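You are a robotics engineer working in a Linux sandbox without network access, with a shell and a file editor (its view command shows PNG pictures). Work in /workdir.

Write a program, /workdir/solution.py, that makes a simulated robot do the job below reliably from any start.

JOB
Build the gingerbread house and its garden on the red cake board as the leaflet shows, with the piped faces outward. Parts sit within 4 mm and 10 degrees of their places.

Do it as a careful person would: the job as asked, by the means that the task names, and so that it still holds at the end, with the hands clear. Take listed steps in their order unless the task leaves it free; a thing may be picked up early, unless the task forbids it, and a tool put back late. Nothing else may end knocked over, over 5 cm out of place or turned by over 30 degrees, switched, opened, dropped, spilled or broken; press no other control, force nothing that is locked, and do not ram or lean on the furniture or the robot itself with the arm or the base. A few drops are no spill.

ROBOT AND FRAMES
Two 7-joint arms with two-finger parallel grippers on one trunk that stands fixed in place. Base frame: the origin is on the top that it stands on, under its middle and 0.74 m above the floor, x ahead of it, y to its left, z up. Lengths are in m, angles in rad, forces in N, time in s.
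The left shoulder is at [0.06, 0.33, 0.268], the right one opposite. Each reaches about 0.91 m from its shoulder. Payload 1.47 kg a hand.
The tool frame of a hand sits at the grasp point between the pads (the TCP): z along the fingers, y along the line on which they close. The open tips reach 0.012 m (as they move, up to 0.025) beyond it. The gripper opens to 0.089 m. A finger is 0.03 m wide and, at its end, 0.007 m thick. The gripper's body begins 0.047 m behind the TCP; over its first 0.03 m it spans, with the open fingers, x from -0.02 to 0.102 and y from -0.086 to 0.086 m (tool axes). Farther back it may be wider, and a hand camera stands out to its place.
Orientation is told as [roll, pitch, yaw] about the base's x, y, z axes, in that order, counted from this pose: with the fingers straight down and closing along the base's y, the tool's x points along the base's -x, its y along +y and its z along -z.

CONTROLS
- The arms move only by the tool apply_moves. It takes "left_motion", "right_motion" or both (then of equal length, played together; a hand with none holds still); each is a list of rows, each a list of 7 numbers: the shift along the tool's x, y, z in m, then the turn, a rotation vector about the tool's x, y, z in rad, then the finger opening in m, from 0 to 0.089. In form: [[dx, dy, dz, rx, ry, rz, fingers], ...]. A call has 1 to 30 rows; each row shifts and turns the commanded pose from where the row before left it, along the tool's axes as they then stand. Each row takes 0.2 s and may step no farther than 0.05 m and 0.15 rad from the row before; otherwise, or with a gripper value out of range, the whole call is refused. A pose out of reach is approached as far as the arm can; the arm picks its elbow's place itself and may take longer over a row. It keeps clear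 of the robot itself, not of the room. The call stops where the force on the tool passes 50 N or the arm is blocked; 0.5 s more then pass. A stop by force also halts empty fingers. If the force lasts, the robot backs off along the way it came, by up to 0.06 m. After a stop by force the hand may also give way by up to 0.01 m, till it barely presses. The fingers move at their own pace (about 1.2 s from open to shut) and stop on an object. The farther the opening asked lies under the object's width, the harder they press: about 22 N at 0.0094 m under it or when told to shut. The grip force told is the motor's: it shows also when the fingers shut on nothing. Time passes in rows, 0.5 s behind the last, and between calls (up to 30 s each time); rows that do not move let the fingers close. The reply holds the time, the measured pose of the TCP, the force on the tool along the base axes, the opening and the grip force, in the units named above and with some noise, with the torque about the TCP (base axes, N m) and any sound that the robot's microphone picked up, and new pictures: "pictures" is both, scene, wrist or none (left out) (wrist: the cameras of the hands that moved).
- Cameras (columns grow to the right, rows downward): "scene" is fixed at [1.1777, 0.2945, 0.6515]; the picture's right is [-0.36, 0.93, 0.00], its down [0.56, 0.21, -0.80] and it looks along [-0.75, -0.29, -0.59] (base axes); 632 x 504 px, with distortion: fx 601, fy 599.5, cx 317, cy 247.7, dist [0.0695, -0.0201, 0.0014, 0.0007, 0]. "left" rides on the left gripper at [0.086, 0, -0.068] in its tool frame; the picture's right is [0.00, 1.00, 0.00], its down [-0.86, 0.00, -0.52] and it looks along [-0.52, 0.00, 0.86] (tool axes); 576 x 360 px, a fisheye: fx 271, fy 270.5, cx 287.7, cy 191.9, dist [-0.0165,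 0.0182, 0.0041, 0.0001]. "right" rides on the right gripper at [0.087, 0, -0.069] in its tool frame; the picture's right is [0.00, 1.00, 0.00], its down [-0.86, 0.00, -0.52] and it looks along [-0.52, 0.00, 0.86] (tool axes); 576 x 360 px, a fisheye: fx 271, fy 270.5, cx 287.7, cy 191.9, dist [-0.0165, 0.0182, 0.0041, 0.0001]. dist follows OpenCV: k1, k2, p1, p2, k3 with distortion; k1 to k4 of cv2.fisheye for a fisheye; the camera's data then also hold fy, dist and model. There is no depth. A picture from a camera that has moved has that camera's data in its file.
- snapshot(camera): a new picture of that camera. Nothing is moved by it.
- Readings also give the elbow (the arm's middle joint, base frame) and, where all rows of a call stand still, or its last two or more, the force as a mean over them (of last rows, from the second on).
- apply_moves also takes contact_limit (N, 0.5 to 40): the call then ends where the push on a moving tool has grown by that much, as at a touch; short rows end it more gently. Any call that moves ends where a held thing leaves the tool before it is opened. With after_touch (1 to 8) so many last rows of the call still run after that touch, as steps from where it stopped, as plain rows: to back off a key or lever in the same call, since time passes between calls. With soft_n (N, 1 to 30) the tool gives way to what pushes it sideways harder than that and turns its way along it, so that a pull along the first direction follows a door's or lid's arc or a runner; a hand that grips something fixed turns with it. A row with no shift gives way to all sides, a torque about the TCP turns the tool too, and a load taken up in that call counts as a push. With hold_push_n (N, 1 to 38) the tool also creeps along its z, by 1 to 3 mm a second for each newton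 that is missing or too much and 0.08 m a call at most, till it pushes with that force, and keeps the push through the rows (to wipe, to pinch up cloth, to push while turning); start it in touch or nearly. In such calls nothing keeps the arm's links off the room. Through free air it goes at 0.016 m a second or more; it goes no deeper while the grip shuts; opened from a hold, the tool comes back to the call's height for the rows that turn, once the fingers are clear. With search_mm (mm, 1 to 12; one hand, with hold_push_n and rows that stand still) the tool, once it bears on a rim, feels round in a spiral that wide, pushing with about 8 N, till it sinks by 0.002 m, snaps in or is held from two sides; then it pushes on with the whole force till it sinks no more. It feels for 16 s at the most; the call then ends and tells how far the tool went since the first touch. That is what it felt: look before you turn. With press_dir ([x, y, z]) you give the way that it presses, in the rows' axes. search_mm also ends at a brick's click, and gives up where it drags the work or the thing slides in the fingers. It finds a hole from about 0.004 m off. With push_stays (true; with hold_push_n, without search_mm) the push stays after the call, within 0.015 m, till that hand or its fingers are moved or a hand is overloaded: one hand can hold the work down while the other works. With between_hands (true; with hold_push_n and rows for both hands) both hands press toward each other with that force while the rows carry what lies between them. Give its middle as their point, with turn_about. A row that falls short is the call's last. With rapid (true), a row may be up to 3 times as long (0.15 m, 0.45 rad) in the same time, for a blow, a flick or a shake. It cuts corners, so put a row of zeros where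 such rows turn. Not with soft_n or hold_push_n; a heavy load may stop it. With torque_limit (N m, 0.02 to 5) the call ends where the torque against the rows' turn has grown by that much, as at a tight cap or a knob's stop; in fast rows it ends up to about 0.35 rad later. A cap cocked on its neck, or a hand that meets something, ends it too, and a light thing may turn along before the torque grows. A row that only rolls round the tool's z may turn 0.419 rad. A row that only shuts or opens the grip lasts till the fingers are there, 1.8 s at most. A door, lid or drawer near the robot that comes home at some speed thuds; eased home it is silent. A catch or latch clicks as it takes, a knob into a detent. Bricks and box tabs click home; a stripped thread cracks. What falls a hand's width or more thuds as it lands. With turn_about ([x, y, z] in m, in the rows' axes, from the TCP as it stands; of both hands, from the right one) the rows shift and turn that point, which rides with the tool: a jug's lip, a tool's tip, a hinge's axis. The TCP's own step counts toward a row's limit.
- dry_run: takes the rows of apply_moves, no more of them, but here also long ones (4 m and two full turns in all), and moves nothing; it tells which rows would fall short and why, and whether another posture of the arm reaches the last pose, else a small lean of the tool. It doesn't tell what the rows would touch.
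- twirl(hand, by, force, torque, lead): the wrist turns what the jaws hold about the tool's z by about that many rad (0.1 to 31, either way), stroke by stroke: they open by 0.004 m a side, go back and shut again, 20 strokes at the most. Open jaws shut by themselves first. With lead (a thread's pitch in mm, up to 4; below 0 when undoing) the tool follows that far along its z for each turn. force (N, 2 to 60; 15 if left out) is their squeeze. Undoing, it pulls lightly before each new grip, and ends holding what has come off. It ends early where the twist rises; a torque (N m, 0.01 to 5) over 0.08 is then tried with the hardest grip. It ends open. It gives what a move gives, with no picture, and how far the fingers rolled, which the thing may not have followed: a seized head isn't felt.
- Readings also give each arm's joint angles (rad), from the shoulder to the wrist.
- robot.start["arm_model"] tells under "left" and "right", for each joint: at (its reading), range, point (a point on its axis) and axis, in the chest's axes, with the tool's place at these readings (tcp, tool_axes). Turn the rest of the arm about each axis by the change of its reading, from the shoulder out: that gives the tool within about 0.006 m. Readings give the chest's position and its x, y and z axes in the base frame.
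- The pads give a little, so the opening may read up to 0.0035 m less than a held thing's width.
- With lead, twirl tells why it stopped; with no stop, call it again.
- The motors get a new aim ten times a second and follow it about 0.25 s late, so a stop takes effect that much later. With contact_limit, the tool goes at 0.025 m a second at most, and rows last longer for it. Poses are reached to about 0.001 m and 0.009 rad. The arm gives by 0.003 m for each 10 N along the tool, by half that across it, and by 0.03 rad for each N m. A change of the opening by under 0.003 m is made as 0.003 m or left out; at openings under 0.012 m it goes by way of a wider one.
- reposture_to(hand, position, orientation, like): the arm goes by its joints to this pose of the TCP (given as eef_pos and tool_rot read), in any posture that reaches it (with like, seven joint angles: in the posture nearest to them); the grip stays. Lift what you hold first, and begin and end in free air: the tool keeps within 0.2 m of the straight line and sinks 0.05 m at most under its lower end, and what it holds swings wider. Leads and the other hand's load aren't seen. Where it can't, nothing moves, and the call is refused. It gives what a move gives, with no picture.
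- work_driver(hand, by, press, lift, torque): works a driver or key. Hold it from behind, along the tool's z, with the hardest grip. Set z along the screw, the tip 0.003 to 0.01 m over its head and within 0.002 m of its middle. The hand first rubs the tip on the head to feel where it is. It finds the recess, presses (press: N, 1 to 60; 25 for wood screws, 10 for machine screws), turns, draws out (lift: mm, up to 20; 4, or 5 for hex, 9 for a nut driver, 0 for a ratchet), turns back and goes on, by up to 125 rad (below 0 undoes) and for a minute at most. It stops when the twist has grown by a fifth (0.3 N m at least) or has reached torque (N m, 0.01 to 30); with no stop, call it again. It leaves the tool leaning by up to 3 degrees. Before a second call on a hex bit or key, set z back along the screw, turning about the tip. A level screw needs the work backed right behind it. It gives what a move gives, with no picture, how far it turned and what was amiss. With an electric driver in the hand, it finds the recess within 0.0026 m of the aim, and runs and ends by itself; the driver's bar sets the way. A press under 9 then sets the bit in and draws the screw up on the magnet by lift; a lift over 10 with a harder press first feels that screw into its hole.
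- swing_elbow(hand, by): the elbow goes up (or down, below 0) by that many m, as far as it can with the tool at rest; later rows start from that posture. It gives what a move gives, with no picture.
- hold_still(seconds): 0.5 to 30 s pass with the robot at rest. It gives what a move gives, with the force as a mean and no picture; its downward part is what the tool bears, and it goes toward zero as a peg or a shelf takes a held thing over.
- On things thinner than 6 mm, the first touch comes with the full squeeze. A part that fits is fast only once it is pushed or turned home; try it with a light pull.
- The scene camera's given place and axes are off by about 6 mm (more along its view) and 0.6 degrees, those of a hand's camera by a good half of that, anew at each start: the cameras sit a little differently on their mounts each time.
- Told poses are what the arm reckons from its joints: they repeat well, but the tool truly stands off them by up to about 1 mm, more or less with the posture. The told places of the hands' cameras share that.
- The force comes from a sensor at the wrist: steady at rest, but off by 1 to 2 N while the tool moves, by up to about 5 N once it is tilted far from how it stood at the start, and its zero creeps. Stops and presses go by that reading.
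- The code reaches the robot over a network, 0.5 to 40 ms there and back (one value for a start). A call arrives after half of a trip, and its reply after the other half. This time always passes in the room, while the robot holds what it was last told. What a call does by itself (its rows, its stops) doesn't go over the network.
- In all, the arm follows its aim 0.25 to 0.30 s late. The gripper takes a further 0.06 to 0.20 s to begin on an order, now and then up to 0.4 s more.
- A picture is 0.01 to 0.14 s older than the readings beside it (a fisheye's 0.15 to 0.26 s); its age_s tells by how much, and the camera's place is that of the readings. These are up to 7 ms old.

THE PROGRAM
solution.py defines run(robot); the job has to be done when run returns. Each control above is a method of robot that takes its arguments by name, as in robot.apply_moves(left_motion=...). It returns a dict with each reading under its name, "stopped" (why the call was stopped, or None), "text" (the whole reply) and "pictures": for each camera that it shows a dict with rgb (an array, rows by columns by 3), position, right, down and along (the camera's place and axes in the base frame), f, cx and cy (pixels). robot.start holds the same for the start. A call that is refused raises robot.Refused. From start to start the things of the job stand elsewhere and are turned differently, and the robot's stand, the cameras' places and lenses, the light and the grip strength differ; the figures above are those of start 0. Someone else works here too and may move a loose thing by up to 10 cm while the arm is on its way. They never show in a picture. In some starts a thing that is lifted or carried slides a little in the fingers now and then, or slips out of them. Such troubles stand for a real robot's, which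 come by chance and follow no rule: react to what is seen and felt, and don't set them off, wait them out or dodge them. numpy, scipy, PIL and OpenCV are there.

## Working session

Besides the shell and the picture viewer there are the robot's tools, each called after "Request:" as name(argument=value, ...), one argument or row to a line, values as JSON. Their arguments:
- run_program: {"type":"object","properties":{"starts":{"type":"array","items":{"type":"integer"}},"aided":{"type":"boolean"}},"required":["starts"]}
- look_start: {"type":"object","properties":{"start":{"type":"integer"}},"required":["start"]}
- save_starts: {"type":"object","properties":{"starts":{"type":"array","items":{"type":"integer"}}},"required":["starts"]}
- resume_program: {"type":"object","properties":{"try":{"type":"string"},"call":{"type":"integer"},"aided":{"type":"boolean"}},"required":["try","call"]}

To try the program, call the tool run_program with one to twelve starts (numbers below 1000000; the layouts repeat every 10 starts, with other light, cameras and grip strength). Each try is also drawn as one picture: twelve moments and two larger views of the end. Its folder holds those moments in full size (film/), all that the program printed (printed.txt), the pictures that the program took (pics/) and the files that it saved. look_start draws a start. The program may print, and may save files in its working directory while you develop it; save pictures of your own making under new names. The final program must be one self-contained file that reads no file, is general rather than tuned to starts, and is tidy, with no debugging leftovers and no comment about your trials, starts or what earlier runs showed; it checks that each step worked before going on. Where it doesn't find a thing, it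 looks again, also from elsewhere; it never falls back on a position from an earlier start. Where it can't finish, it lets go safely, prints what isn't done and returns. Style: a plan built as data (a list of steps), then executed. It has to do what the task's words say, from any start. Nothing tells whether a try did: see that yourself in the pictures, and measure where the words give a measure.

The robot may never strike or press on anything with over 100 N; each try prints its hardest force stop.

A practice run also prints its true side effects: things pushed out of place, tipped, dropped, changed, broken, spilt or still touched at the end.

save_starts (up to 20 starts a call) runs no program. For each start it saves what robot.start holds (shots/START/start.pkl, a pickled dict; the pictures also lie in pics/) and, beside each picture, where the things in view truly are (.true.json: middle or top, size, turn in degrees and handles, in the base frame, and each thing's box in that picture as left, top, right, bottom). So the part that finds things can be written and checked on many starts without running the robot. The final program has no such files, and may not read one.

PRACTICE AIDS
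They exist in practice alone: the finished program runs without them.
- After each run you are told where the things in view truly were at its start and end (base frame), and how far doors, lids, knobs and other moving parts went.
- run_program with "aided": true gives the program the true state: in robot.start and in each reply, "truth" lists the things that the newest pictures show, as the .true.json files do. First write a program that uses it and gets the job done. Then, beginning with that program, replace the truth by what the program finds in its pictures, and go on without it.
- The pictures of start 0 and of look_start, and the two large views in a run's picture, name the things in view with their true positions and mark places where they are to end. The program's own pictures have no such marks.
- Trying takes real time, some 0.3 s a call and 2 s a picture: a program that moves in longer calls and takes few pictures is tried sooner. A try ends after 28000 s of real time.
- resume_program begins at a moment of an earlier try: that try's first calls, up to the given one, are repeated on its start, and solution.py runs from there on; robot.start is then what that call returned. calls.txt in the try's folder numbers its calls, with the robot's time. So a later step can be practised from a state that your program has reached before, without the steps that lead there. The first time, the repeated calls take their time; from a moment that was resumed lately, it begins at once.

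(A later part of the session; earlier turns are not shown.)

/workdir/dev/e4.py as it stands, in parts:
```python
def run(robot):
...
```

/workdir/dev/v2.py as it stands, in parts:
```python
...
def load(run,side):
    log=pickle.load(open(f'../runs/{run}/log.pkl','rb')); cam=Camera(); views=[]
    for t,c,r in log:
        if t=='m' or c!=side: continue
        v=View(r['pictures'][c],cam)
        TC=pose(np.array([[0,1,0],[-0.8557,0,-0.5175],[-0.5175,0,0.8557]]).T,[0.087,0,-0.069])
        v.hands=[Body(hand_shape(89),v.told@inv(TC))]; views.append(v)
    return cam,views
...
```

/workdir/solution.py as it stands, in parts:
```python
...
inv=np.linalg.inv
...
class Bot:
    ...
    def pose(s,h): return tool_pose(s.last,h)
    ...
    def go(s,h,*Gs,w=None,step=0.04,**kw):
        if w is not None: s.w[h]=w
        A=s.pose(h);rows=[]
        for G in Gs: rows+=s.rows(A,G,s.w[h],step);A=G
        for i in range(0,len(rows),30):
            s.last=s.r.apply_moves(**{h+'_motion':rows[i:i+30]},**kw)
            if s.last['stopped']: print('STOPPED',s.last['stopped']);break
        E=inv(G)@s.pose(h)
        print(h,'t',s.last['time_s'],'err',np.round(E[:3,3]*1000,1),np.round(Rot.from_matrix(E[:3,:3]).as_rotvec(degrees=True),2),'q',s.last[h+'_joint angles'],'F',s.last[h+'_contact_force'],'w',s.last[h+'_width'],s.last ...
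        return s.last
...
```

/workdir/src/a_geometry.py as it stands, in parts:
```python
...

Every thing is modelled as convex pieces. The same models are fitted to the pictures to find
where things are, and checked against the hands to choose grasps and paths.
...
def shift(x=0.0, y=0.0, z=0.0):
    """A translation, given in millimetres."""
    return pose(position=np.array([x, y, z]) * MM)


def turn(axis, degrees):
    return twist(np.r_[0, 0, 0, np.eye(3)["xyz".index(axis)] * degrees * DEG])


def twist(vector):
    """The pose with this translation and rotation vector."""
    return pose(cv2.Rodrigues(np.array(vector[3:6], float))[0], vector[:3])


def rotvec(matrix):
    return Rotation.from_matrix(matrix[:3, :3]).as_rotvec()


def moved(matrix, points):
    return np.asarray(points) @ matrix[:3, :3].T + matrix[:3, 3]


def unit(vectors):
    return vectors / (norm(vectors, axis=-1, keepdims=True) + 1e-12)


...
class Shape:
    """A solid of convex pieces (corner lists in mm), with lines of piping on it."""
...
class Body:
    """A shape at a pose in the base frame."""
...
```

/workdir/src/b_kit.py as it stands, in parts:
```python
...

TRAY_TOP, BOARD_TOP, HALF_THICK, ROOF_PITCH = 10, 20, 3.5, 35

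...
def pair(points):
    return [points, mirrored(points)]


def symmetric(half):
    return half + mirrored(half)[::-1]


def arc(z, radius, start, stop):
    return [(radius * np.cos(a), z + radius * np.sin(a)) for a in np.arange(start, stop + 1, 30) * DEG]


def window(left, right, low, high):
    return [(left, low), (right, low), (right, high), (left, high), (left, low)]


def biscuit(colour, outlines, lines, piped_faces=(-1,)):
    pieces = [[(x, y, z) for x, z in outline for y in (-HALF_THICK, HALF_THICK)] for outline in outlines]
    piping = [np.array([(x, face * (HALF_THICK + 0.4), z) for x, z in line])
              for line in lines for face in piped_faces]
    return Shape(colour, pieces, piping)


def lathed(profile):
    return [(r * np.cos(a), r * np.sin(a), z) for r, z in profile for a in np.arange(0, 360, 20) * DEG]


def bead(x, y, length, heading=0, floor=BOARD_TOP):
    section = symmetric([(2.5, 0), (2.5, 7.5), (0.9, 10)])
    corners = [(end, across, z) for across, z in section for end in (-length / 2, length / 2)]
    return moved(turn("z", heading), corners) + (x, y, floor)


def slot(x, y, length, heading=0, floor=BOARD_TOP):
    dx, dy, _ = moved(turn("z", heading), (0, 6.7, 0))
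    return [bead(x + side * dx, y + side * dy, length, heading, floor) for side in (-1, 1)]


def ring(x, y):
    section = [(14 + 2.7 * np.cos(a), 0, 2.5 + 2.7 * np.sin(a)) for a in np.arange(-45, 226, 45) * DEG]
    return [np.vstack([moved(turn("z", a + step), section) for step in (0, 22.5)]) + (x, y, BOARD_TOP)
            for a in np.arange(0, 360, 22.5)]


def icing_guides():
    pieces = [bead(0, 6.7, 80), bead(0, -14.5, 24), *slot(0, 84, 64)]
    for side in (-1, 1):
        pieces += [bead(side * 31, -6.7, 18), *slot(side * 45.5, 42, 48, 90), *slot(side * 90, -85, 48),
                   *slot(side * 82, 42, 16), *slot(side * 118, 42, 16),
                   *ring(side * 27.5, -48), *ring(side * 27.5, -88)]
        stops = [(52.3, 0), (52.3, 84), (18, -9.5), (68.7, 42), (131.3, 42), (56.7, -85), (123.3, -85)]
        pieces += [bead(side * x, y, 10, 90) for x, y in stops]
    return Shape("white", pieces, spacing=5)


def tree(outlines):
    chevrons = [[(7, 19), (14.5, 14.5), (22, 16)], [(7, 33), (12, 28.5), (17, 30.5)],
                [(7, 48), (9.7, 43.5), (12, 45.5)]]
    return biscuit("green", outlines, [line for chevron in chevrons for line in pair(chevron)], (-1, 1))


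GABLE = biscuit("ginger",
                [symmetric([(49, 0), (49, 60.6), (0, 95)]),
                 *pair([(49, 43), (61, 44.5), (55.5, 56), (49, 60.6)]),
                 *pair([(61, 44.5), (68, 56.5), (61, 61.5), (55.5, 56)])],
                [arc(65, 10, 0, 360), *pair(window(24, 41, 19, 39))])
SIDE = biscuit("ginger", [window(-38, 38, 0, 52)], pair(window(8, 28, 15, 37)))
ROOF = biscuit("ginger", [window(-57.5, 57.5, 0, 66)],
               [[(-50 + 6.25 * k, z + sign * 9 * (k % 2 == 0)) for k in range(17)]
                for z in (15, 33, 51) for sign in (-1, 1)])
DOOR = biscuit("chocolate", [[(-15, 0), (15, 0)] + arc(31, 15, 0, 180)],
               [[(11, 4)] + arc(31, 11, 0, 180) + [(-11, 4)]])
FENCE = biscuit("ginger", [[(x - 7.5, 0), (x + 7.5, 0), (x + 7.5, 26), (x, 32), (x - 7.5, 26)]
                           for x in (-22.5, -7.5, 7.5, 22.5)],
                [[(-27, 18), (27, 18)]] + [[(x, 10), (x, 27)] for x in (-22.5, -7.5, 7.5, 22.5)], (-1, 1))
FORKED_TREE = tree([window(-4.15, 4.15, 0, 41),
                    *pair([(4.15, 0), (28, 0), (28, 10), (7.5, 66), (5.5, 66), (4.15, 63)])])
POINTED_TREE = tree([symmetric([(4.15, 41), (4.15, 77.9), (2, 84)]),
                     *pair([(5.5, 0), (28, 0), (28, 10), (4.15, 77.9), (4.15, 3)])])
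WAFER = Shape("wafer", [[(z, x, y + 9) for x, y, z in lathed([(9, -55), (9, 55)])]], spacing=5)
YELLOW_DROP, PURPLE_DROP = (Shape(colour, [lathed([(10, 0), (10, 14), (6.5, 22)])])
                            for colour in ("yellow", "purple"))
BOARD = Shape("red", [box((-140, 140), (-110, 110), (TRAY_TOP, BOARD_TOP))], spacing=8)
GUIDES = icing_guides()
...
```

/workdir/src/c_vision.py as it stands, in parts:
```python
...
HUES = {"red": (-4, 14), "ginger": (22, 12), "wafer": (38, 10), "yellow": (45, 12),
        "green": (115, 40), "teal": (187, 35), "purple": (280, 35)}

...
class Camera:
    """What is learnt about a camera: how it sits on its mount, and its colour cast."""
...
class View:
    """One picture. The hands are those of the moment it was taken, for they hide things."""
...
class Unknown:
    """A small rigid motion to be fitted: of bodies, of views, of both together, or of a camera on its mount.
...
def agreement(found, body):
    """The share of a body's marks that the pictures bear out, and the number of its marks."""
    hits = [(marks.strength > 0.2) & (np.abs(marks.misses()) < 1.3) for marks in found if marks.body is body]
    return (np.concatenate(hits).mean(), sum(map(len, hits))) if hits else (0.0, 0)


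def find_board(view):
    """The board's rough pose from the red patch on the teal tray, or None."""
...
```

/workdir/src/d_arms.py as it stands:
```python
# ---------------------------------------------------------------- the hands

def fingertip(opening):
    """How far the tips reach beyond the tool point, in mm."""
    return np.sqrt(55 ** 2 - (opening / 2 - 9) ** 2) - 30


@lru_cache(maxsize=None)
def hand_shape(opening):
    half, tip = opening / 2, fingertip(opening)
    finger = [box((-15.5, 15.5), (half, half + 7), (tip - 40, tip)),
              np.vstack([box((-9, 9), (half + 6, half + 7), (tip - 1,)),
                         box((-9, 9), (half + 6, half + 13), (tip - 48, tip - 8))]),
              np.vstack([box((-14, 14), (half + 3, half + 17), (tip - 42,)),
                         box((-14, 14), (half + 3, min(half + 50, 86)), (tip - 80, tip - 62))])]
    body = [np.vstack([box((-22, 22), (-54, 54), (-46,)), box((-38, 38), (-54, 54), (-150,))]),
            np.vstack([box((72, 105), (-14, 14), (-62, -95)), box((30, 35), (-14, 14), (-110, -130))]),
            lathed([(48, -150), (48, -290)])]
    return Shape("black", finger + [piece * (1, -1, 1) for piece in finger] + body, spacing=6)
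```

View /workdir/v/a.png

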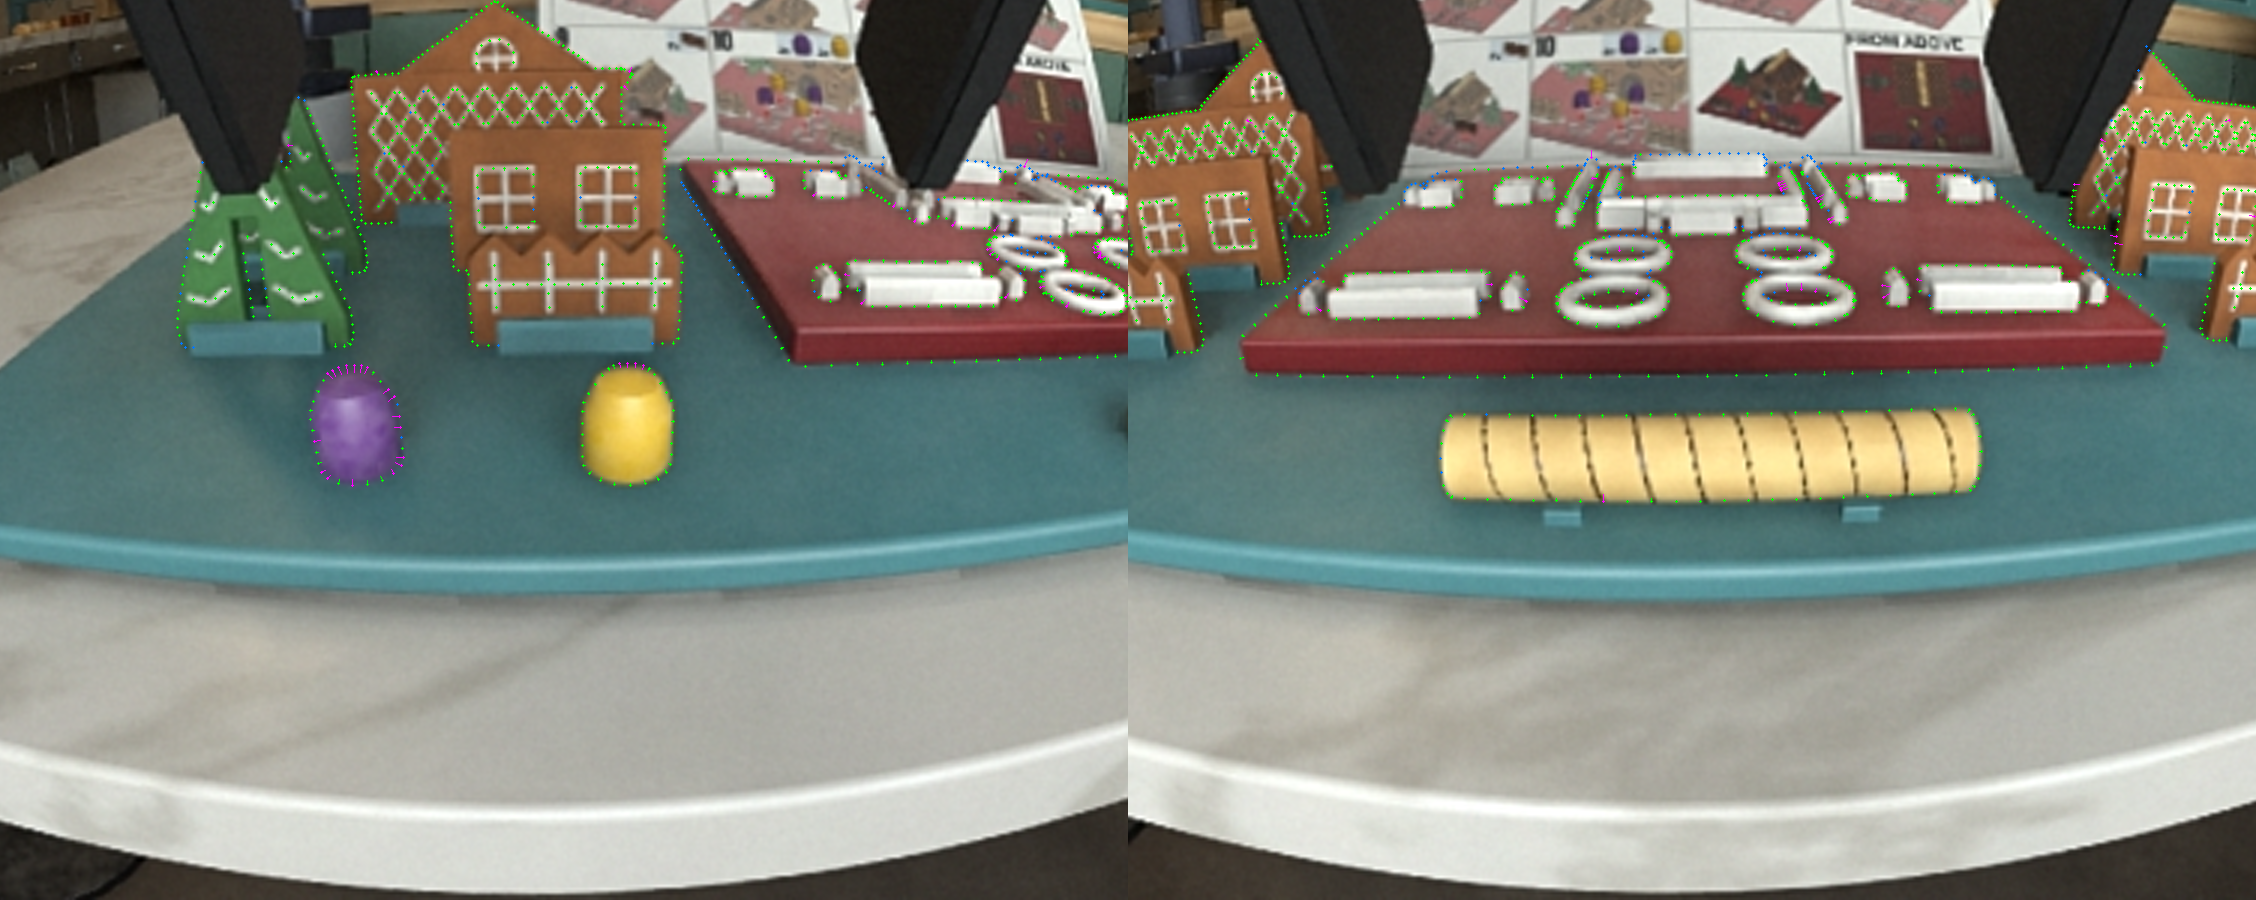

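```bash
cd /workdir && python - <<'EOF'
import re
s=open('src/b_kit.py').read()
s=s.replace("= 10, 20, 3.5, 35","= 10, 22, 3.5, 35")
s=s.replace("symmetric([(2.5, 0), (2.5, 7.5), (0.9, 10)])","symmetric([(3, 0), (3, 5.5), (1.2, 8)])").replace("(0, 6.7, 0)","(0, 6.9, 0)")
s=s.replace("(14 + 2.7 * np.cos(a), 0, 2.5 + 2.7 * np.sin(a))","(13.7 + 3 * np.cos(a), 0, 2.4 + 3 * np.sin(a))")
a=s.index("def icing_guides"); b=s.index("BOARD = Shape")
s=s[:a]+'''def icing_guides():
    pieces = [bead(0, 6.9, 80), bead(0, -15, 24), *slot(0, 2 * MIDDLE, 64)]
    for side in (-1, 1):
        pieces += [bead(side * 31.2, -6.9, 17.6), *slot(side * 46.5, MIDDLE, 48, 90), *slot(side * 90, -85, 48),
                   *slot(side * 82, MIDDLE, 16), *slot(side * 118, MIDDLE, 16),
                   *ring(side * 27, -48.2), *ring(side * 27, -88.2)]
        stops = [(53.4, 0), (53.4, 2 * MIDDLE), (18.4, -10), (68.6, MIDDLE), (131.4, MIDDLE),
                 (56.6, -85), (123.4, -85)]
        pieces += [bead(side * x, y, 10, 90) for x, y in stops]
    return Shape("white", pieces, spacing=5)


def tree(outlines):
    chevrons = [[(7, 20), (14.5, 15), (22, 17)], [(7, 34), (12, 29), (17, 31)], [(7, 48.5), (9.7, 44), (12, 46)]]
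    return biscuit("green", outlines, [line for chevron in chevrons for line in pair(chevron)], (-1, 1))


GABLE = biscuit("ginger",
                [symmetric([(50, 0), (50, 60), (0, 95)]),
                 *pair([(50, 43), (60.2, 44.6), (57.3, 54.9), (50, 60)]),
                 *pair([(60.2, 44.6), (68.4, 57), (61.9, 61.4), (57.3, 54.9)])],
                [arc(66, 10, 0, 360), *pair(window(25, 41, 20, 40))])
SIDE = biscuit("ginger", [window(-38, 38, 0, 52)], pair(window(8, 28, 16, 38)))
ROOF = biscuit("ginger", [window(-57.5, 57.5, 0, 66)],
               [[(-50 + 6.25 * k, z + sign * 9 * (k % 2 == 0)) for k in range(17)]
                for z in (15, 33, 51) for sign in (-1, 1)])
DOOR = biscuit("chocolate", [[(-15, 0), (15, 0)] + arc(31, 15, 0, 180)],
               [[(11, 4)] + arc(31, 11, 0, 180) + [(-11, 4)]])
POSTS = (-22.5, -7.5, 7.5, 22.5)
FENCE = biscuit("ginger", [[(x - 7.5, 0), (x + 7.5, 0), (x + 7.5, 26.5), (x, 33.5), (x - 7.5, 26.5)] for x in POSTS],
                [[(-27, 19), (27, 19)]] + [[(x, 11), (x, 28)] for x in POSTS], (-1, 1))
FORKED_TREE = tree([window(-4, 4, 0, 40), *pair([(4, 0), (28, 0), (28, 8), (8.8, 66), (5.5, 66), (4, 63)])])
POINTED_TREE = tree([symmetric([(4, 40.5), (4, 76.8), (1.5, 84)]),
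                     *pair([(5.5, 0), (28, 0), (28, 8), (4, 76.8), (4, 3)])])
WAFER = Shape("wafer", [[(z, x, y + 9) for x, y, z in lathed([(9, -55), (9, 55)])]], spacing=5)
YELLOW_DROP, PURPLE_DROP = (Shape(colour, [lathed([(10, 0), (9.7, 14), (6, 21.5)])])
                            for colour in ("yellow", "purple"))
'''+s[b:]
s=s.replace("= 10, 22, 3.5, 35\n","= 10, 22, 3.5, 35\nMIDDLE = 42.4  # y of the house's middle; its front gable stands at y = 0\n")
open('src/b_kit.py','w').write(s)
s=open('src/c_vision.py').read()
s=s.replace('"purple": (280, 35)','"purple": (270, 45)')
open('src/c_vision.py','w').write(s)
EOF
cd dev; cat > k1.py <<'EOF'
from lib import *
for run,hs in(('004_start0',['right']),('005_start0',['left','right']),('003_start0',['left'])):
  log=pickle.load(open(f'../runs/{run}/log.pkl','rb'))
  for h in hs:
    S=np.array([.06,.33 if h=='left' else -.33,.268]); last=None;n=0
    for t,c,r in log:
        if h+'_eef_pos' not in r: continue
        p=np.array(r[h+'_eef_pos']); q=np.array(r[h+'_joint angles'])
        if last is not None and np.abs(q-last).max()<.5: continue
        last=q
        az=np.arctan2(*(p-S)[1::-1]); e=np.array(r[h+'_elbow'])-S
        print(run[:3],h,p,(np.array(r[h+'_tool_rot'])/DEG).round(),q,'c',round(((r[h+'_tool_rot'][2]-az-(1 if h=='left' else -1)*q[6])/DEG)%360),'elbow side',round(e@[-np.sin(az),np.cos(az),0],2),'z',round(e[2],2))
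EOF
python k1.py; cat ../runs/003_start0/printed.txt | grep -o "q \[[^]]*\]" | awk 'NR%3==0'
```

```text
004 right [0.14 0.2  0.25] [  0. -29. 135.] [ 2.6   0.24 -1.44  2.    0.83  1.05  1.57] c 144 elbow side 0.05 z 0.28
004 right [0.22 0.27 0.25] [  0. -29. 135.] [ 1.97  0.58 -1.08  1.58  1.04  1.31  1.47] c 144 elbow side 0.07 z 0.23
004 right [0.29 0.34 0.25] [ -0. -29. 134.] [ 1.52  0.89 -0.89  0.99  1.16  1.49  1.58] c 153 elbow side 0.03 z 0.16
004 right [0.31 0.36 0.25] [ -0. -29. 134.] [ 1.15  1.19 -0.71  0.28  1.15  1.62  1.82] c 169 elbow side -0.05 z 0.07
004 right [0.32 0.31 0.17] [ -0. -29. 135.] [ 1.46  0.81 -0.68  1.24  1.04  1.29  1.41] c 147 elbow side 0.03 z 0.17
004 right [0.25 0.24 0.17] [  0. -29. 134.] [ 1.75  0.49 -0.78  1.77  0.97  1.09  1.34] c 140 elbow side 0.05 z 0.24
004 right [0.41 0.33 0.1 ] [ -0. -29. 135.] [ 1.04  1.35 -0.57  0.4   1.07  1.44  1.55] c 162 elbow side -0.04 z 0.02
004 right [0.44 0.11 0.15] [  0.  25. 134.] [ 1.78  0.83 -1.06  1.57  0.29  1.15  1.55] c 174 elbow side 0.16 z 0.18
004 right [0.56 0.11 0.08] [ -0.  10. 134.] [ 1.28  0.99 -0.81  1.26  0.52  1.12  1.31] c 168 elbow side 0.11 z 0.13
004 right [ 0.44 -0.    0.08] [ -0.  10. 134.] [ 1.76  0.59 -1.05  2.08  0.47  0.8   1.24] c 165 elbow side 0.14 z 0.23
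004 right [ 0.25 -0.05  0.15] [ -0. -10. 135.] [ 1.79 -0.59 -0.91  2.63 -0.37  0.89  1.99] c 193 elbow side -0.13 z 0.26
004 right [ 0.37 -0.18  0.11] [ -0. -35. 135.] [ 1.82 -0.86 -1.59  2.39 -0.35  1.07  1.36] c 187 elbow side -0.23 z 0.19
004 right [ 0.59 -0.04  0.1 ] [  0. -35. 135.] [ 2.82 -1.17 -2.03  1.24 -0.39  1.38  1.39] c 186 elbow side -0.17 z 0.09
004 right [0.42 0.12 0.09] [   0.   -0. -136.] [ 3.06 -1.22 -1.7   1.68 -1.23  1.42  0.77] c 218 elbow side -0.2 z 0.09
004 right [ 0.36 -0.07  0.16] [  -0.    0. -136.] [ 2.3  -1.14 -1.29  2.33 -1.07  1.47  0.75] c 227 elbow side -0.26 z 0.14
004 right [ 0.29 -0.09  0.16] [ -0.  -5. -46.] [ 2.37 -1.39 -1.15  2.5  -1.16  1.75 -0.56] c 236 elbow side -0.29 z 0.07
004 right [0.47 0.09 0.09] [  0.   0. -46.] [ 2.98 -1.37 -1.57  1.64 -1.38  1.55 -0.86] c 219 elbow side -0.2 z 0.06
004 right [0.44 0.11 0.15] [ 0.  0. 45.] [ 3.06 -1.18 -1.61  1.58 -1.18  1.53 -2.44] c 216 elbow side -0.19 z 0.11
004 right [0.58 0.09 0.09] [ -0. -25.  44.] [ 2.82 -1.3  -1.73  1.7  -1.59  1.02 -2.48] c 224 elbow side -0.21 z 0.07
005 left [0.56 0.2  0.25] [ 0. -0. 45.] [ 2.36 -0.36 -1.94  1.77 -0.36  1.25 -1.85] c 166 elbow side 0.08 z 0.27
005 left [0.56 0.2  0.25] [  0.   0. 134.] [ 2.56 -0.25 -2.22  1.78 -0.2   1.22 -0.4 ] c 172 elbow side 0.05 z 0.28
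005 left [0.57 0.2  0.25] [  -0.    0. -135.] [ 2.66 -0.23 -2.32  1.77 -0.18  1.22  1.16] c 173 elbow side 0.04 z 0.28
005 left [0.73 0.24 0.09] [   0.   -0. -136.] [ 2.87 -1.02 -2.4   1.11 -0.65  1.24  1.2 ] c 164 elbow side 0.07 z 0.12
005 left [0.56 0.2  0.28] [  0.   0. 135.] [ 2.26 -0.48 -1.75  1.7  -0.48  1.38 -0.2 ] c 161 elbow side 0.11 z 0.26
005 right [0.45 0.08 0.35] [  1. -59.  44.] [ 1.87 -0.34 -1.09  2.24 -1.54  0.18 -1.85] c 251 elbow side -0.09 z 0.28
005 right [0.5  0.14 0.29] [ -0. -59.  45.] [ 0.78  0.23 -0.1   1.81 -2.26 -0.12 -0.91] c 306 elbow side -0.01 z 0.27
005 right [ 0.32 -0.04  0.39] [ -0. -59.  45.] [ 1.21 -1.02 -0.35  2.77 -0.94  0.44 -2.4 ] c 220 elbow side -0.1 z 0.2
005 right [0.51 0.15 0.27] [  0. -59.  44.] [ 0.81  0.29 -0.09  1.74 -2.51 -0.1  -0.64] c 321 elbow side -0.0 z 0.27
q [2.731, 0.536, -2.136, 2.286, 0.401, 1.358, -0.436]
q [2.745, -0.7, -2.37, 1.447, -0.499, 1.196, -0.351]
```

```bash
cd /workdir && cat >> src/d_arms.py <<'EOF'
def downward(heading, lean=0.0):
    """The tool pointing down with its camera toward the heading, the fingers leaning that way."""
    return turn("z", heading) @ turn("x", 180) @ turn("y", lean)


def between(start, end, share):
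    return pose((start @ twist(np.r_[0, 0, 0, rotvec(inv(start) @ end) * share]))[:3, :3],
                start[:3, 3] + share * (end[:3, 3] - start[:3, 3]))


def apart(a, b):
    """The distance (mm) and the angle (degrees) between two poses."""
    return np.array([norm(a[:3, 3] - b[:3, 3]) / MM, norm(rotvec(inv(a) @ b)) / DEG])


def in_steps(poses, mm, degrees):
    """The poses after the first, with as many between them as keep each step that short."""
    steps = []
    for start, end in zip(poses, poses[1:]):
        count = max(1, int(np.ceil((apart(start, end) / (mm, degrees)).max())))
        steps += [between(start, end, (k + 1) / count) for k in range(count)]
    return steps


class Hitch(Exception):
    """A step did not go as planned."""


class Link:
    """The robot, with its newest readings."""

    def __init__(self, robot):
        self.robot, self.readings = robot, dict(robot.start)

    def call(self, control, **arguments):
        try:
            reply = getattr(self.robot, control)(**arguments)
        except self.robot.Refused as refusal:
            raise Hitch(f"{control} was refused: {refusal}") from refusal
        self.readings.update(reply)
        return reply


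class Arm:
    def __init__(self, link, side):
        self.link, self.side, self.camera = link, side, Camera()
        model = link.readings["arm_model"][side]
        self.shoulder = np.add(link.readings["chest position"], model["point"][0])
        self.sense = np.sign(model["axis"][0][2])
        self.aim = self.told
        self.error = np.eye(4)  # takes the told pose to the one that the camera sees
        self.opening = min(self.width, 89)
        self.load, self.hold = None, np.eye(4)  # the part in the fingers and its pose in the tool's frame

    def reading(self, name):
        return np.array(self.link.readings[f"{self.side}_{name}"])

    @property
    def told(self):
        return pose(Rotation.from_euler("xyz", self.reading("tool_rot")).as_matrix(),
                    self.reading("eef_pos")) @ downward(180)

    @property
    def tool(self):
        return self.error @ self.told

    @property
    def width(self):
        return float(self.reading("width")) / MM

    @property
    def hand(self):
        return Body(hand_shape(round(self.width)), self.tool)

    def bearing(self, tool):
        x, y, _ = tool[:3, 3] - self.shoulder
        return np.arctan2(y, x)

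    def wrist(self, tool):
        """The tool's tilt from straight down (a rotation vector) and its roll from the middle of its range."""
        axis = np.cross((0, 0, -1), tool[:3, 2])
        tilt = unit(axis) * np.arctan2(norm(axis), -tool[2, 2])
        level = twist(np.r_[0, 0, 0, -tilt]) @ tool
        return np.r_[tilt, (np.arctan2(level[1, 0], level[0, 0]) - self.bearing(tool) + np.pi) % (2 * np.pi) - np.pi]

    def sweep(self, start, end):
        """Poses from start to end that roll the wrist the way its range allows."""
        first, last = self.wrist(start), self.wrist(end)
        poses = []
        for share in np.linspace(0, 1, 2 + int(norm(last - first) / 0.8)):
            place, wrist = pose(position=between(start, end, share)[:3, 3]), first + share * (last - first)
            poses.append(place @ twist(np.r_[0, 0, 0, wrist[:3]]) @ downward((self.bearing(place) + wrist[3]) / DEG))
        return poses

    def strain(self, tool):
        """How awkward a pose is: 0 when easy, 1 near the end of the reach or of the wrist's range."""
        wrist = moved(inv(tool @ shift(z=-247)), self.shoulder)
        reach = np.hypot(wrist[2], norm(wrist[:2]) - 0.076)
        outward = tool[:2, 2] @ unit((tool[:3, 3] - self.shoulder)[:2])
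        return (max(0, (reach - 0.55) / 0.07) ** 2 + max(0, (0.24 - reach) / 0.08) ** 2
                + max(0, (abs(self.wrist(tool)[3]) - 2.2) / 0.7) ** 2 + max(0, (outward - 0.5) / 0.4) ** 2)

    def rows(self, poses):
        return [[*map(float, np.r_[step[:3, 3], rotvec(step)]), self.opening * MM]
                for step in (inv(a) @ b for a, b in zip([self.aim] + poses, poses))]

    def reaches(self, poses):
        reply = self.link.call("dry_run", **{f"{self.side}_motion": self.rows(poses)})
        return "fall short" not in reply["text"]

    def follow(self, poses, mm=25, degrees=8, **options):
        """Moves through the poses in rows of at most that size. Tells whether it got to the end."""
        steps = in_steps([self.aim] + [inv(self.error) @ p for p in poses], mm, degrees)
        for first in range(0, len(steps), 30):
            batch = steps[first:first + 30]
            reply = self.link.call("apply_moves", **{f"{self.side}_motion": self.rows(batch)}, **options)
            arrived = not reply["stopped"] and (apart(self.told, batch[-1]) < 5).all()
            self.aim = between(batch[-1], self.told, 0.3) if arrived else self.told
            if self.load:
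                self.load.pose = self.tool @ self.hold
            if not arrived:
                return False
        return True

    def feel(self, poses, mm=5, force=3.0):
        """Moves slowly and stops at a touch."""
        return self.follow(poses, mm, 4, contact_limit=force)

    def set_fingers(self, opening):
        self.opening = float(np.clip(opening, 0, 89))
        self.link.call("apply_moves", **{f"{self.side}_motion": self.rows([self.aim] * 3)})

    def raise_elbow(self):
        """Puts the elbow straight above the line to the hand, where it is clear of the room."""
        if abs(self.reading("joint angles")[2]) > 0.35:
            like = [self.sense * self.bearing(self.told), 0, 0, 1.8, 0, 1.3, -self.sense * self.wrist(self.told)[3]]
            self.link.call("reposture_to", hand=self.side, position=self.reading("eef_pos").tolist(),
                           orientation=self.reading("tool_rot").tolist(), like=list(map(float, like)))
            self.aim = self.told


EOF
cat > src/e_plan.py <<'EOF'
# ---------------------------------------------------------------- the plan

@dataclass(eq=False)
class Grip:
    tool: np.ndarray  # in the part's frame
    width: float
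    cost: float


def grip(tips, heading, width, lean=0.0, cost=0.0):
    """A grip from above with the fingertips at that point of the part."""
    return Grip(shift(*tips) @ downward(heading, lean) @ shift(z=-fingertip(width)), width, cost + abs(lean) / 100)


def by_faces(height):
    return [grip((0, 0, height + abs(lean) / 6), heading, 2 * HALF_THICK, lean)
            for heading in (0, 180) for lean in (0, -15, 15)]


@dataclass(eq=False)
class Kind:
    """A kind of part: how to hold it and which turns leave it looking the same."""
    name: str
    grips: list
    symmetries: tuple = (np.eye(4),)
    squeeze: float = 10.0  # how far under the part's width the fingers are told to close


EITHER_WAY = (np.eye(4), turn("z", 180))
ANY_WAY = tuple(turn("z", a) for a in range(0, 360, 45))
DROP_GRIPS = [grip((0, 0, 7.5 + abs(lean) / 4), 0, 20, lean) for lean in (0, 15)]
KINDS = {
    GABLE: Kind("gable", by_faces(66)),
    SIDE: Kind("side panel", by_faces(28)),
    DOOR: Kind("door", [grip((0, -12.5, 13), -90, 30, -8), grip((0, -12.5, 13), 90, 30, 8)]),
    ROOF: Kind("roof panel", by_faces(52), (np.eye(4), shift(z=66) @ turn("y", 180))),
    WAFER: Kind("wafer roll", [grip((0, 0, 5.5), 0, 18)], EITHER_WAY, 3.0),
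    FORKED_TREE: Kind("forked tree", by_faces(32), EITHER_WAY),
    POINTED_TREE: Kind("pointed tree", by_faces(68), EITHER_WAY),
    FENCE: Kind("fence", by_faces(12), EITHER_WAY),
    YELLOW_DROP: Kind("yellow drop", DROP_GRIPS, ANY_WAY, 3.0),
    PURPLE_DROP: Kind("purple drop", DROP_GRIPS, ANY_WAY, 3.0),
}


@dataclass(eq=False)
class Step:
    """Sets a part of this shape at a place on the board. The entry leads there, in the place's frame:
    the part is measured in the fingers at its first pose and let go at its last."""
    name: str
    shape: Shape
    place: np.ndarray
    entry: tuple = (shift(z=15), shift(z=0.2))


def on_board(x, y, heading=0, z=0):
    return shift(x, y, BOARD_TOP + z) @ turn("z", heading)


def on_hooks(side):
    return on_board(side * 57.3, MIDDLE, side * 90, 54.9) @ turn("x", ROOF_PITCH - 90)


ASKEW = (shift(z=70) @ turn("z", 30), shift(z=13) @ turn("z", 30), shift(z=11), shift(z=0.2))
FROM_FRONT = (shift(0, -10, 15), shift(0, -0.2, 11), shift(0, -0.2, 0.2))
ONTO_SLOPE = (shift(0, -12, 8), shift(0, -0.8, 3), shift(0, -0.8, 0.5))
# The finger under the second roof panel has to pass over the first one's upper edge.
OVER_RIDGE = tuple(offset @ turn("x", 12) for offset in ONTO_SLOPE[:2] + (shift(0, -0.8, 1.8),))
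CROSSWISE = (shift(z=72), shift(z=0.2))
SIDES = (("left", -1), ("right", 1))

PLAN = [
    Step("front gable", GABLE, on_board(0, 0)),
    Step("back gable", GABLE, on_board(0, 2 * MIDDLE, 180)),
    *[Step(f"{name} side panel", SIDE, on_board(side * 46.5, MIDDLE, side * 90), ASKEW) for name, side in SIDES],
    Step("door", DOOR, on_board(0, -8), FROM_FRONT),
    Step("right roof panel", ROOF, on_hooks(1), ONTO_SLOPE),
    Step("left roof panel", ROOF, on_hooks(-1), OVER_RIDGE),
    Step("wafer roll on the ridge", WAFER, on_board(0, MIDDLE, 90, 95), (shift(z=12), shift(z=0.6))),
    *[Step(f"{name} forked tree", FORKED_TREE, on_board(side * 100, MIDDLE)) for name, side in SIDES],
    *[Step(f"{name} pointed tree", POINTED_TREE, on_board(side * 100, MIDDLE, 90), CROSSWISE) for name, side in SIDES],
    *[Step(f"{name} fence", FENCE, on_board(side * 90, -85)) for name, side in SIDES],
    Step("back left drop", YELLOW_DROP, on_board(-27, -48.2)),
    Step("back right drop", PURPLE_DROP, on_board(27, -48.2)),
    Step("front left drop", PURPLE_DROP, on_board(-27, -88.2)),
    Step("front right drop", YELLOW_DROP, on_board(27, -88.2)),
]

# Where each hand waits and watches the board, and from where it measures the board first (board frame).
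LOOKOUTS = {"right": shift(-200, -215, 150) @ downward(-125), "left": shift(290, 50, 170) @ downward(5)}
SURVEYS = {"right": [shift(-30, -10, 130) @ downward(heading) for heading in (-100, 0, 100)],
           "left": [shift(10, 0, 140) @ downward(heading) for heading in (-190, -90, 10)]}


EOF
cat > src/f_builder.py <<'EOF'
# ---------------------------------------------------------------- building

@dataclass(eq=False)
class Move:
    """One way to bring a part to its goal."""
    arm: Arm
    grip: Grip
    pick: np.ndarray  # the tool in the part's frame
    goal: np.ndarray  # the part's pose in the place's frame


class Builder:
    def __init__(self, robot):
        self.link = Link(robot)
        self.arms = [Arm(self.link, side) for side in ("left", "right")]
        self.scene_camera = Camera()
        self.board, self.guides = Body(BOARD, np.eye(4)), Body(GUIDES, np.eye(4))
        self.tray, self.racks = Body(TRAY, np.eye(4)), Body(RACKS, np.eye(4))
        self.room = [Body(TABLE, np.eye(4)), Body(LEAFLET, np.eye(4))]
        self.parts = [Body(shape, shift(x, y, TRAY_TOP)) for shape, x, y, _ in PACKING]
        self.scene = [self.board, self.guides, self.tray, self.racks, *self.parts]
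        self.placed = {}

    # ------------------------------------------------------------ looking

    def photograph(self):
        rows = {f"{arm.side}_motion": arm.rows([arm.aim]) for arm in self.arms}
        pictures = self.link.call("apply_moves", **rows, pictures="both")["pictures"]
        hands = [arm.hand for arm in self.arms]
        views = [View(pictures[arm.side], arm.camera, hands) for arm in self.arms]
        for arm in self.arms:
            arm.error = np.eye(4)
            if arm.load:
                arm.load.pose = arm.tool @ arm.hold
        return views + [View(pictures["scene"], self.scene_camera, hands)]

    def look(self, part, mm, degrees):
        """Measures the hands against the board, and the part. Tells how well the pictures bear the part out."""
        views = self.photograph()
        told = [view.told for view in views]
        unknowns = [Unknown(pose(position=arm.tool[:3, 3]), 0.6, 0.05, [arm.load], [view])
                    for arm, view in zip(self.arms, views)]
        unknowns.append(Unknown(self.board.pose, 0.3, 0, views=views[2:]))
        unknowns.append(Unknown(part.pose @ pose(position=part.shape.centre), mm, degrees, [part]))
        found = fit(views, [self.board, self.guides, part], self.scene, unknowns, (6, 4, 3))
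        for arm, view, before in zip(self.arms, views, told):
            arm.error = view.told @ inv(before)
            if arm.load:
                arm.hold = inv(arm.tool) @ arm.load.pose
        return agreement(found, part)[0]

    def survey(self):
        """Finds the kit, and how each camera sits on its mount."""
        view = View(self.link.readings["pictures"]["scene"], self.scene_camera, [arm.hand for arm in self.arms])
        board = find_board(view)
        for body in self.scene + self.room:
            body.pose = board @ body.pose
        self.calibrate([view], (12, 6, 3))
        views = []
        for arm in self.arms:
            self.travel(arm, self.board.pose @ shift(z=130) @ LOOKOUTS[arm.side])
            arm.raise_elbow()
        for arm in self.arms:
            for viewpoint in SURVEYS[arm.side]:
                self.travel(arm, self.board.pose @ viewpoint)
                reply = self.link.call("apply_moves", **{f"{arm.side}_motion": arm.rows([arm.aim])}, pictures="wrist")
                views.append(View(reply["pictures"][arm.side], arm.camera, [a.hand for a in self.arms]))
            self.park(arm)
        self.calibrate(views + self.photograph()[2:], (20, 12, 6, 3, 3))

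    def calibrate(self, views, reaches):
        cameras = dict.fromkeys(view.camera for view in views)
        unknowns = [Unknown(self.board.pose, (20, 20, 0), (0, 0, 5), self.scene + self.room)]
        unknowns += [Unknown(None, 5, 0.6, camera=camera) for camera in cameras]
        unknowns += [Unknown(view.pose, 0.2, 0.02, views=[view]) for view in views]
        return fit(views, [self.board, self.guides, *self.parts], self.scene, unknowns, reaches)

    # ------------------------------------------------------------ moving

    def obstacles(self, arm, *ignored):
        hands = [other.hand for other in self.arms if other is not arm]
        return [body for body in self.scene + self.room + hands if body not in ignored]

    def route(self, arm, end):
        """Poses across to above the end, at the lowest height that is clear of everything."""
        start, others = arm.tool, self.obstacles(arm, arm.load)
        carried = [Body(hand_shape(round(max(arm.width, arm.opening))), np.eye(4))]
        carried += [Body(arm.load.shape, arm.hold)] if arm.load else []
        for level in np.arange(min(start[2, 3], end[2, 3]), 0.4, 0.012):
            across = arm.sweep(*(pose(position=(0, 0, max(0, level - p[2, 3]))) @ p for p in (start, end)))
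            if all(gap(Body(body.shape, tool @ body.pose), others, 0.012) >= 0.012
                   for tool in [across[0]] + in_steps(across, 18, 10) for body in carried):
                return across
        raise Hitch("no free way for the hand")

    def travel(self, arm, end):
        across = self.route(arm, end)
        if not arm.follow(across, 20 if arm.load else 35):
            raise Hitch("the hand was held up on its way")
        if apart(across[-1], end)[0] > 0.5 and not arm.feel([end]):
            raise Hitch("the hand met something on its way down")

    def park(self, arm):
        lookout = self.board.pose @ LOOKOUTS[arm.side]
        if apart(arm.tool, lookout)[0] > 10:
            arm.follow(self.route(arm, lookout)[:1])
            arm.opening = 80
            self.travel(arm, lookout)
            arm.raise_elbow()

    # ------------------------------------------------------------ one step

    def effort(self, arm, tool, opening, others):
        """What it costs to have the hand there; infinite where it does not fit."""
        strain = arm.strain(tool)
        if strain > 2:
            return np.inf
        room = min(gap(Body(hand_shape(round(opening)), tool @ shift(z=-back)), others, 0.004) for back in (0, 15))
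        return strain + (0.004 - room) * 100 if room > 0.0003 else np.inf

    def choose(self, part, step):
        kind, place, options = KINDS[part.shape], self.board.pose @ step.place, []
        for arm, grip in product(self.arms, kind.grips):
            others = [body for body in self.scene + self.room if body is not part]
            picks = [(self.effort(arm, part.pose @ s @ grip.tool, grip.width + 14, others), s) for s in kind.symmetries]
            if min(cost for cost, _ in picks) == np.inf:
                continue
            puts = [(self.effort(arm, place @ step.entry[-1] @ s @ grip.tool, grip.width + 6, others), s)
                    for s in kind.symmetries]
            for (pick_cost, first), (put_cost, last) in product(picks, puts):
                turning = apart(part.pose @ first, place @ last)[1] / 1000
                distance = norm(part.centre - arm.shoulder) / 2
                options.append((pick_cost + put_cost + grip.cost + turning + distance,
                                Move(arm, grip, first @ grip.tool, last @ inv(first))))
        for cost, move in sorted(options, key=lambda option: option[0])[:8]:
            pick, put = part.pose @ move.pick, place @ step.entry[-1] @ move.goal @ move.pick
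            above = [shift(z=60) @ pick, shift(z=40) @ put]
            path = [*move.arm.sweep(move.arm.told, above[0])[1:], pick, *move.arm.sweep(*above), put]
            if cost < np.inf and move.arm.reaches(path):
                return move
        raise Hitch("no hand can bring the part to its place")

    def pick(self, part, move):
        arm, kind = move.arm, KINDS[part.shape]
        for other in self.arms:
            if other is not arm:
                self.park(other)
        depth = fingertip(move.grip.width) - moved(inv(move.pick), part.shape.corners)[:, 2].min() / MM
        above = move.pick @ shift(z=-depth - 14)
        arm.opening = move.grip.width + 16
        self.travel(arm, part.pose @ above)
        if self.look(part, (3, 2, 0.2), (1, 0.2, 2)) < 0.45:
            raise Hitch("the part is not where it was")
        if not arm.feel([part.pose @ above, part.pose @ move.pick]):
            raise Hitch("the fingers met something")
        arm.set_fingers(move.grip.width - kind.squeeze)
        if not -3.5 < arm.width - move.grip.width < 2:
            raise Hitch("the fingers did not close on the part")
        hold = inv(arm.tool) @ part.pose
        hold[1, 3] = inv(move.pick)[1, 3]
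        arm.load, arm.hold = part, hold
        arm.follow([shift(z=14) @ arm.tool], 5)

    def put(self, step, move):
        arm, part = move.arm, move.arm.load

        def tools():
            return [self.board.pose @ step.place @ offset @ move.goal @ inv(arm.hold) for offset in step.entry]

        self.travel(arm, tools()[0])
        for force in (3, 4, 6):
            if self.look(part, (2, 0.5, 2), (0.5, 3, 0.5)) < 0.45:
                raise Hitch("the part is not in the fingers as it was")
            path = tools()
            arm.feel(path, 3, force)
            if apart(arm.tool, path[-1])[0] < 1.8:
                break
            arm.follow([shift(z=8) @ arm.tool], 5)
        else:
            raise Hitch("the part does not go in")
        arm.set_fingers(move.grip.width + 6)
        arm.load, part.pose = None, self.board.pose @ step.place @ move.goal
        depth = fingertip(move.grip.width) - moved(inv(move.pick), part.shape.corners)[:, 2].min() / MM
        arm.follow([arm.tool @ shift(z=-depth - 14)], 6)

    def carry_out(self, step):
        free = [part for part in self.parts if part.shape is step.shape and part not in self.placed.values()]
        part = min(free, key=lambda body: round(norm(body.centre - (self.board.pose @ step.place)[:3, 3]), 2))
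        move = self.choose(part, step)
        self.pick(part, move)
        self.put(step, move)
        self.look(part, 2, 3)
        self.placed[step] = part


def run(robot):
    builder = Builder(robot)
    builder.survey()
    for step in PLAN:
        builder.carry_out(step)
    for arm in builder.arms:
        builder.park(arm)
EOF
cat > src/z_debug.py <<'EOF'


# ======== DEBUG
import pickle, time, traceback
np.set_printoptions(precision=2, suppress=True, linewidth=200)
_LOG = []; _S = {'n': 0, 't': 0.0, 'b': None, 'f': None, 'k': 0}
def _p(*a):
    print(f"[{_S['n']:3d} {_S['t']:6.1f}]", *a, file=_S['f'], flush=True)
def _six(M): return np.r_[M[:3, 3] / MM, rotvec(M) / DEG].round(1)
def _name(b): return KINDS[b.shape].name if b.shape in KINDS else b.shape.colour
_call = Link.call
def _call2(self, control, **a):
    try: r = _call(self, control, **a)
    except Hitch as e:
        _LOG.append((control, a, str(e))); _p('REFUSED', e); raise
    _LOG.append((control, a, r)); _S['n'] += 1; _S['t'] = r.get('time_s', _S['t'])
    if control == 'dry_run':
        if 'every row' not in r['text']: _p('   dry', r['text'][:300])
    elif not a.get('pictures'):
        for h in ('left', 'right'):
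            if h + '_motion' in a or a.get('hand') == h:
                B = inv(_S['b'].board.pose)
                _p('     ', control[:5], h[0], len(a.get(h + '_motion', [])), 'c%g' % a['contact_limit'] if 'contact_limit' in a else '', (moved(B, r[h + '_eef_pos']) / MM).round(1), 'q', np.round(r[h + '_joint angles'], 1),
                   'F', (B[:3, :3] @ r[h + '_contact_force']).round(1), 'w', round(r[h + '_width'] / MM, 1), r[h + '_grip_force'], r['stopped'] or '', {k: v for k, v in r.items() if k not in self.robot.start and k != 'truth'} or '')
    return r
Link.call = _call2
_fit = fit
def fit(views, bodies, scene, unknowns, reaches, *a, **k):
    t = time.process_time(); found = _fit(views, bodies, scene, unknowns, reaches, *a, **k)
    if any(b.shape is BOARD for b in bodies):
        _p('   fit', round(time.process_time() - t, 1), 's', ' '.join(str(np.r_[u.total[:3] / MM, u.total[3:] / DEG].round(1)[:3 if u.views else 6]) for u in unknowns[:5]),
           '|', ' '.join(_name(b)[:5] + ':' + ','.join('%.2f/%d' % agreement([m for m in found if m.view is v], b) for v in views) for b in bodies[1:3]))
    return found
def _wrap(name, after):
    f = getattr(Builder, name)
    def g(self, *a, **k):
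        _S['b'] = self
        if name == 'carry_out': _p('STEP', a[0].name)
        try: r = f(self, *a, **k)
        except Hitch as e:
            if not hasattr(e, 'told'): e.told = 1; _p('HITCH in', name, e); print('HITCH', _S['n'], name, e)
            raise
        if after: after(self, r, *a)
        return r
    setattr(Builder, name, g)
def _done(self, r, step, *a):
    if step in self.placed:
        part = self.placed[step]
        _p('PLACED', step.name, min((_six(inv(self.board.pose @ step.place) @ part.pose @ s) for s in KINDS[part.shape].symmetries), key=norm))
_wrap('carry_out', _done)
_wrap('survey', lambda s, r: _p('SURVEY', _six(s.board.pose), [_six(c.mount) for c in (s.arms[0].camera, s.arms[1].camera, s.scene_camera)]))
_wrap('choose', lambda s, m, *a: m and _p('  move', m.arm.side, _six(m.pick), _six(m.goal)))
for _n in ('pick', 'put', 'park'): _wrap(_n, None)
_run = run
def run(robot):
    _S['f'] = open('log.txt', 'w'); t = time.time()
    try: _run(robot)
    except Exception:
        _p(traceback.format_exc()); print(traceback.format_exc()[-600:])
    finally:
        if not getattr(robot, 'replay', False): pickle.dump((robot.start, _LOG), open('log.pkl', 'wb'))
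        print('real', round(time.time() - t), 'cpu', round(time.process_time()))
EOF
cat > build.sh <<'EOF'
#!/bin/bash
cd /workdir
if [ "$1" = final ]; then cat src/[a-y]_*.py > solution.py; else cat src/[a-z]_*.py > solution.py; fi
python -c "import solution" && wc -l solution.py; rm -rf __pycache__
EOF
chmod +x build.sh; ./build.sh; df -h /workdir | tail -1
```

```text
1041 solution.py
/dev/vda        252G  1.6G   80G   2% /
```

Request:
run_program(
  starts=[0],
  aided=true,
)

```text
start 0: the program ran to its end; ended at 13 s after 4 calls; force stops 0; side effects: none; picture: runs/007_start0/film.png
truly, at the start (base frame, m): red cake board middle [0.458, 0.094, 0.02], turned 45.0 degrees; gingerbread gable middle [0.217, 0.004, 0.058], turned 45.0 degrees; gingerbread gable middle [0.552, 0.334, 0.058], turned 45.0 degrees; gingerbread roof panel middle [0.262, -0.042, 0.043], turned 45.0 degrees; gingerbread roof panel middle [0.597, 0.288, 0.043], turned 45.0 degrees; gingerbread side panel middle [0.329, -0.067, 0.036], turned 45.0 degrees; gingerbread side panel middle [0.621, 0.22, 0.036], turned 45.0 degrees; chocolate door middle [0.187, -0.116, 0.033], turned 45.0 degrees; forked tree biscuit middle [0.258, -0.137, 0.043], turned 45.0 degrees; pointed tree biscuit middle [0.311, -0.177, 0.052], turned 45.0 degrees; gingerbread fence middle [0.378, -0.11, 0.026], turned 45.0 degrees; forked tree biscuit middle [0.693, 0.29, 0.043], turned 45.0 degrees; pointed tree biscuit middle [0.731, 0.237, 0.052], turned 45.0 degrees; gingerbread fence middle [0.663, 0.17, 0.026], turned 45.0 degrees; wafer roll middle [0.573, -0.023, 0.019], turned -45.0 degrees; yellow fruit drop middle [0.431, -0.149, 0.021], turned 45.0 degrees
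truly, at the end (base frame, m): red cake board middle [0.458, 0.094, 0.02], turned 45.0 degrees; gingerbread gable middle [0.217, 0.004, 0.058], turned 45.0 degrees; gingerbread gable middle [0.552, 0.334, 0.058], turned 45.0 degrees; gingerbread roof panel middle [0.262, -0.042, 0.043], turned 45.0 degrees; gingerbread roof panel middle [0.597, 0.288, 0.043], turned 45.0 degrees; gingerbread side panel middle [0.329, -0.067, 0.036], turned 45.0 degrees; gingerbread side panel middle [0.621, 0.22, 0.036], turned 45.0 degrees; chocolate door middle [0.187, -0.116, 0.033], turned 45.0 degrees; forked tree biscuit middle [0.258, -0.137, 0.043], turned 45.0 degrees; pointed tree biscuit middle [0.311, -0.177, 0.052], turned 45.0 degrees; gingerbread fence middle [0.378, -0.11, 0.026], turned 45.0 degrees; forked tree biscuit middle [0.693, 0.29, 0.043], turned 45.0 degrees; pointed tree biscuit middle [0.731, 0.237, 0.052], turned 45.0 degrees; gingerbread fence middle [0.663, 0.17, 0.026], turned 45.0 degrees; wafer roll middle [0.573, -0.023, 0.019], turned -45.0 degrees; yellow fruit drop middle [0.431, -0.149, 0.021], turned 45.0 degrees
HITCH 4 survey the hand was held up on its way
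ast):
  File "solution.py", line 1036, in run
    try: _run(robot)
         ~~~~^^^^^^^
  File "solution.py", line 975, in run
    builder.survey()
    ~~~~~~~~~~~~~~^^
  File "solution.py", line 1018, in g
    try: r = f(self, *a, **k)
             ~^^^^^^^^^^^^^^^
  File "solution.py", line 838, in survey
    self.travel(arm, self.board.pose @ shift(z=130) @ LOOKOUTS[arm.side])
    ~~~~~~~~~~~^^^^^^^^^^^^^^^^^^^^^^^^^^^^^^^^^^^^^^^^^^^^^^^^^^^^^^^^^^
  File "solution.py", line 876, in travel
    raise Hitch("the hand was held up on its way")
<run_path>.Hitch: the hand was held up on its way

real 21 cpu 1
```

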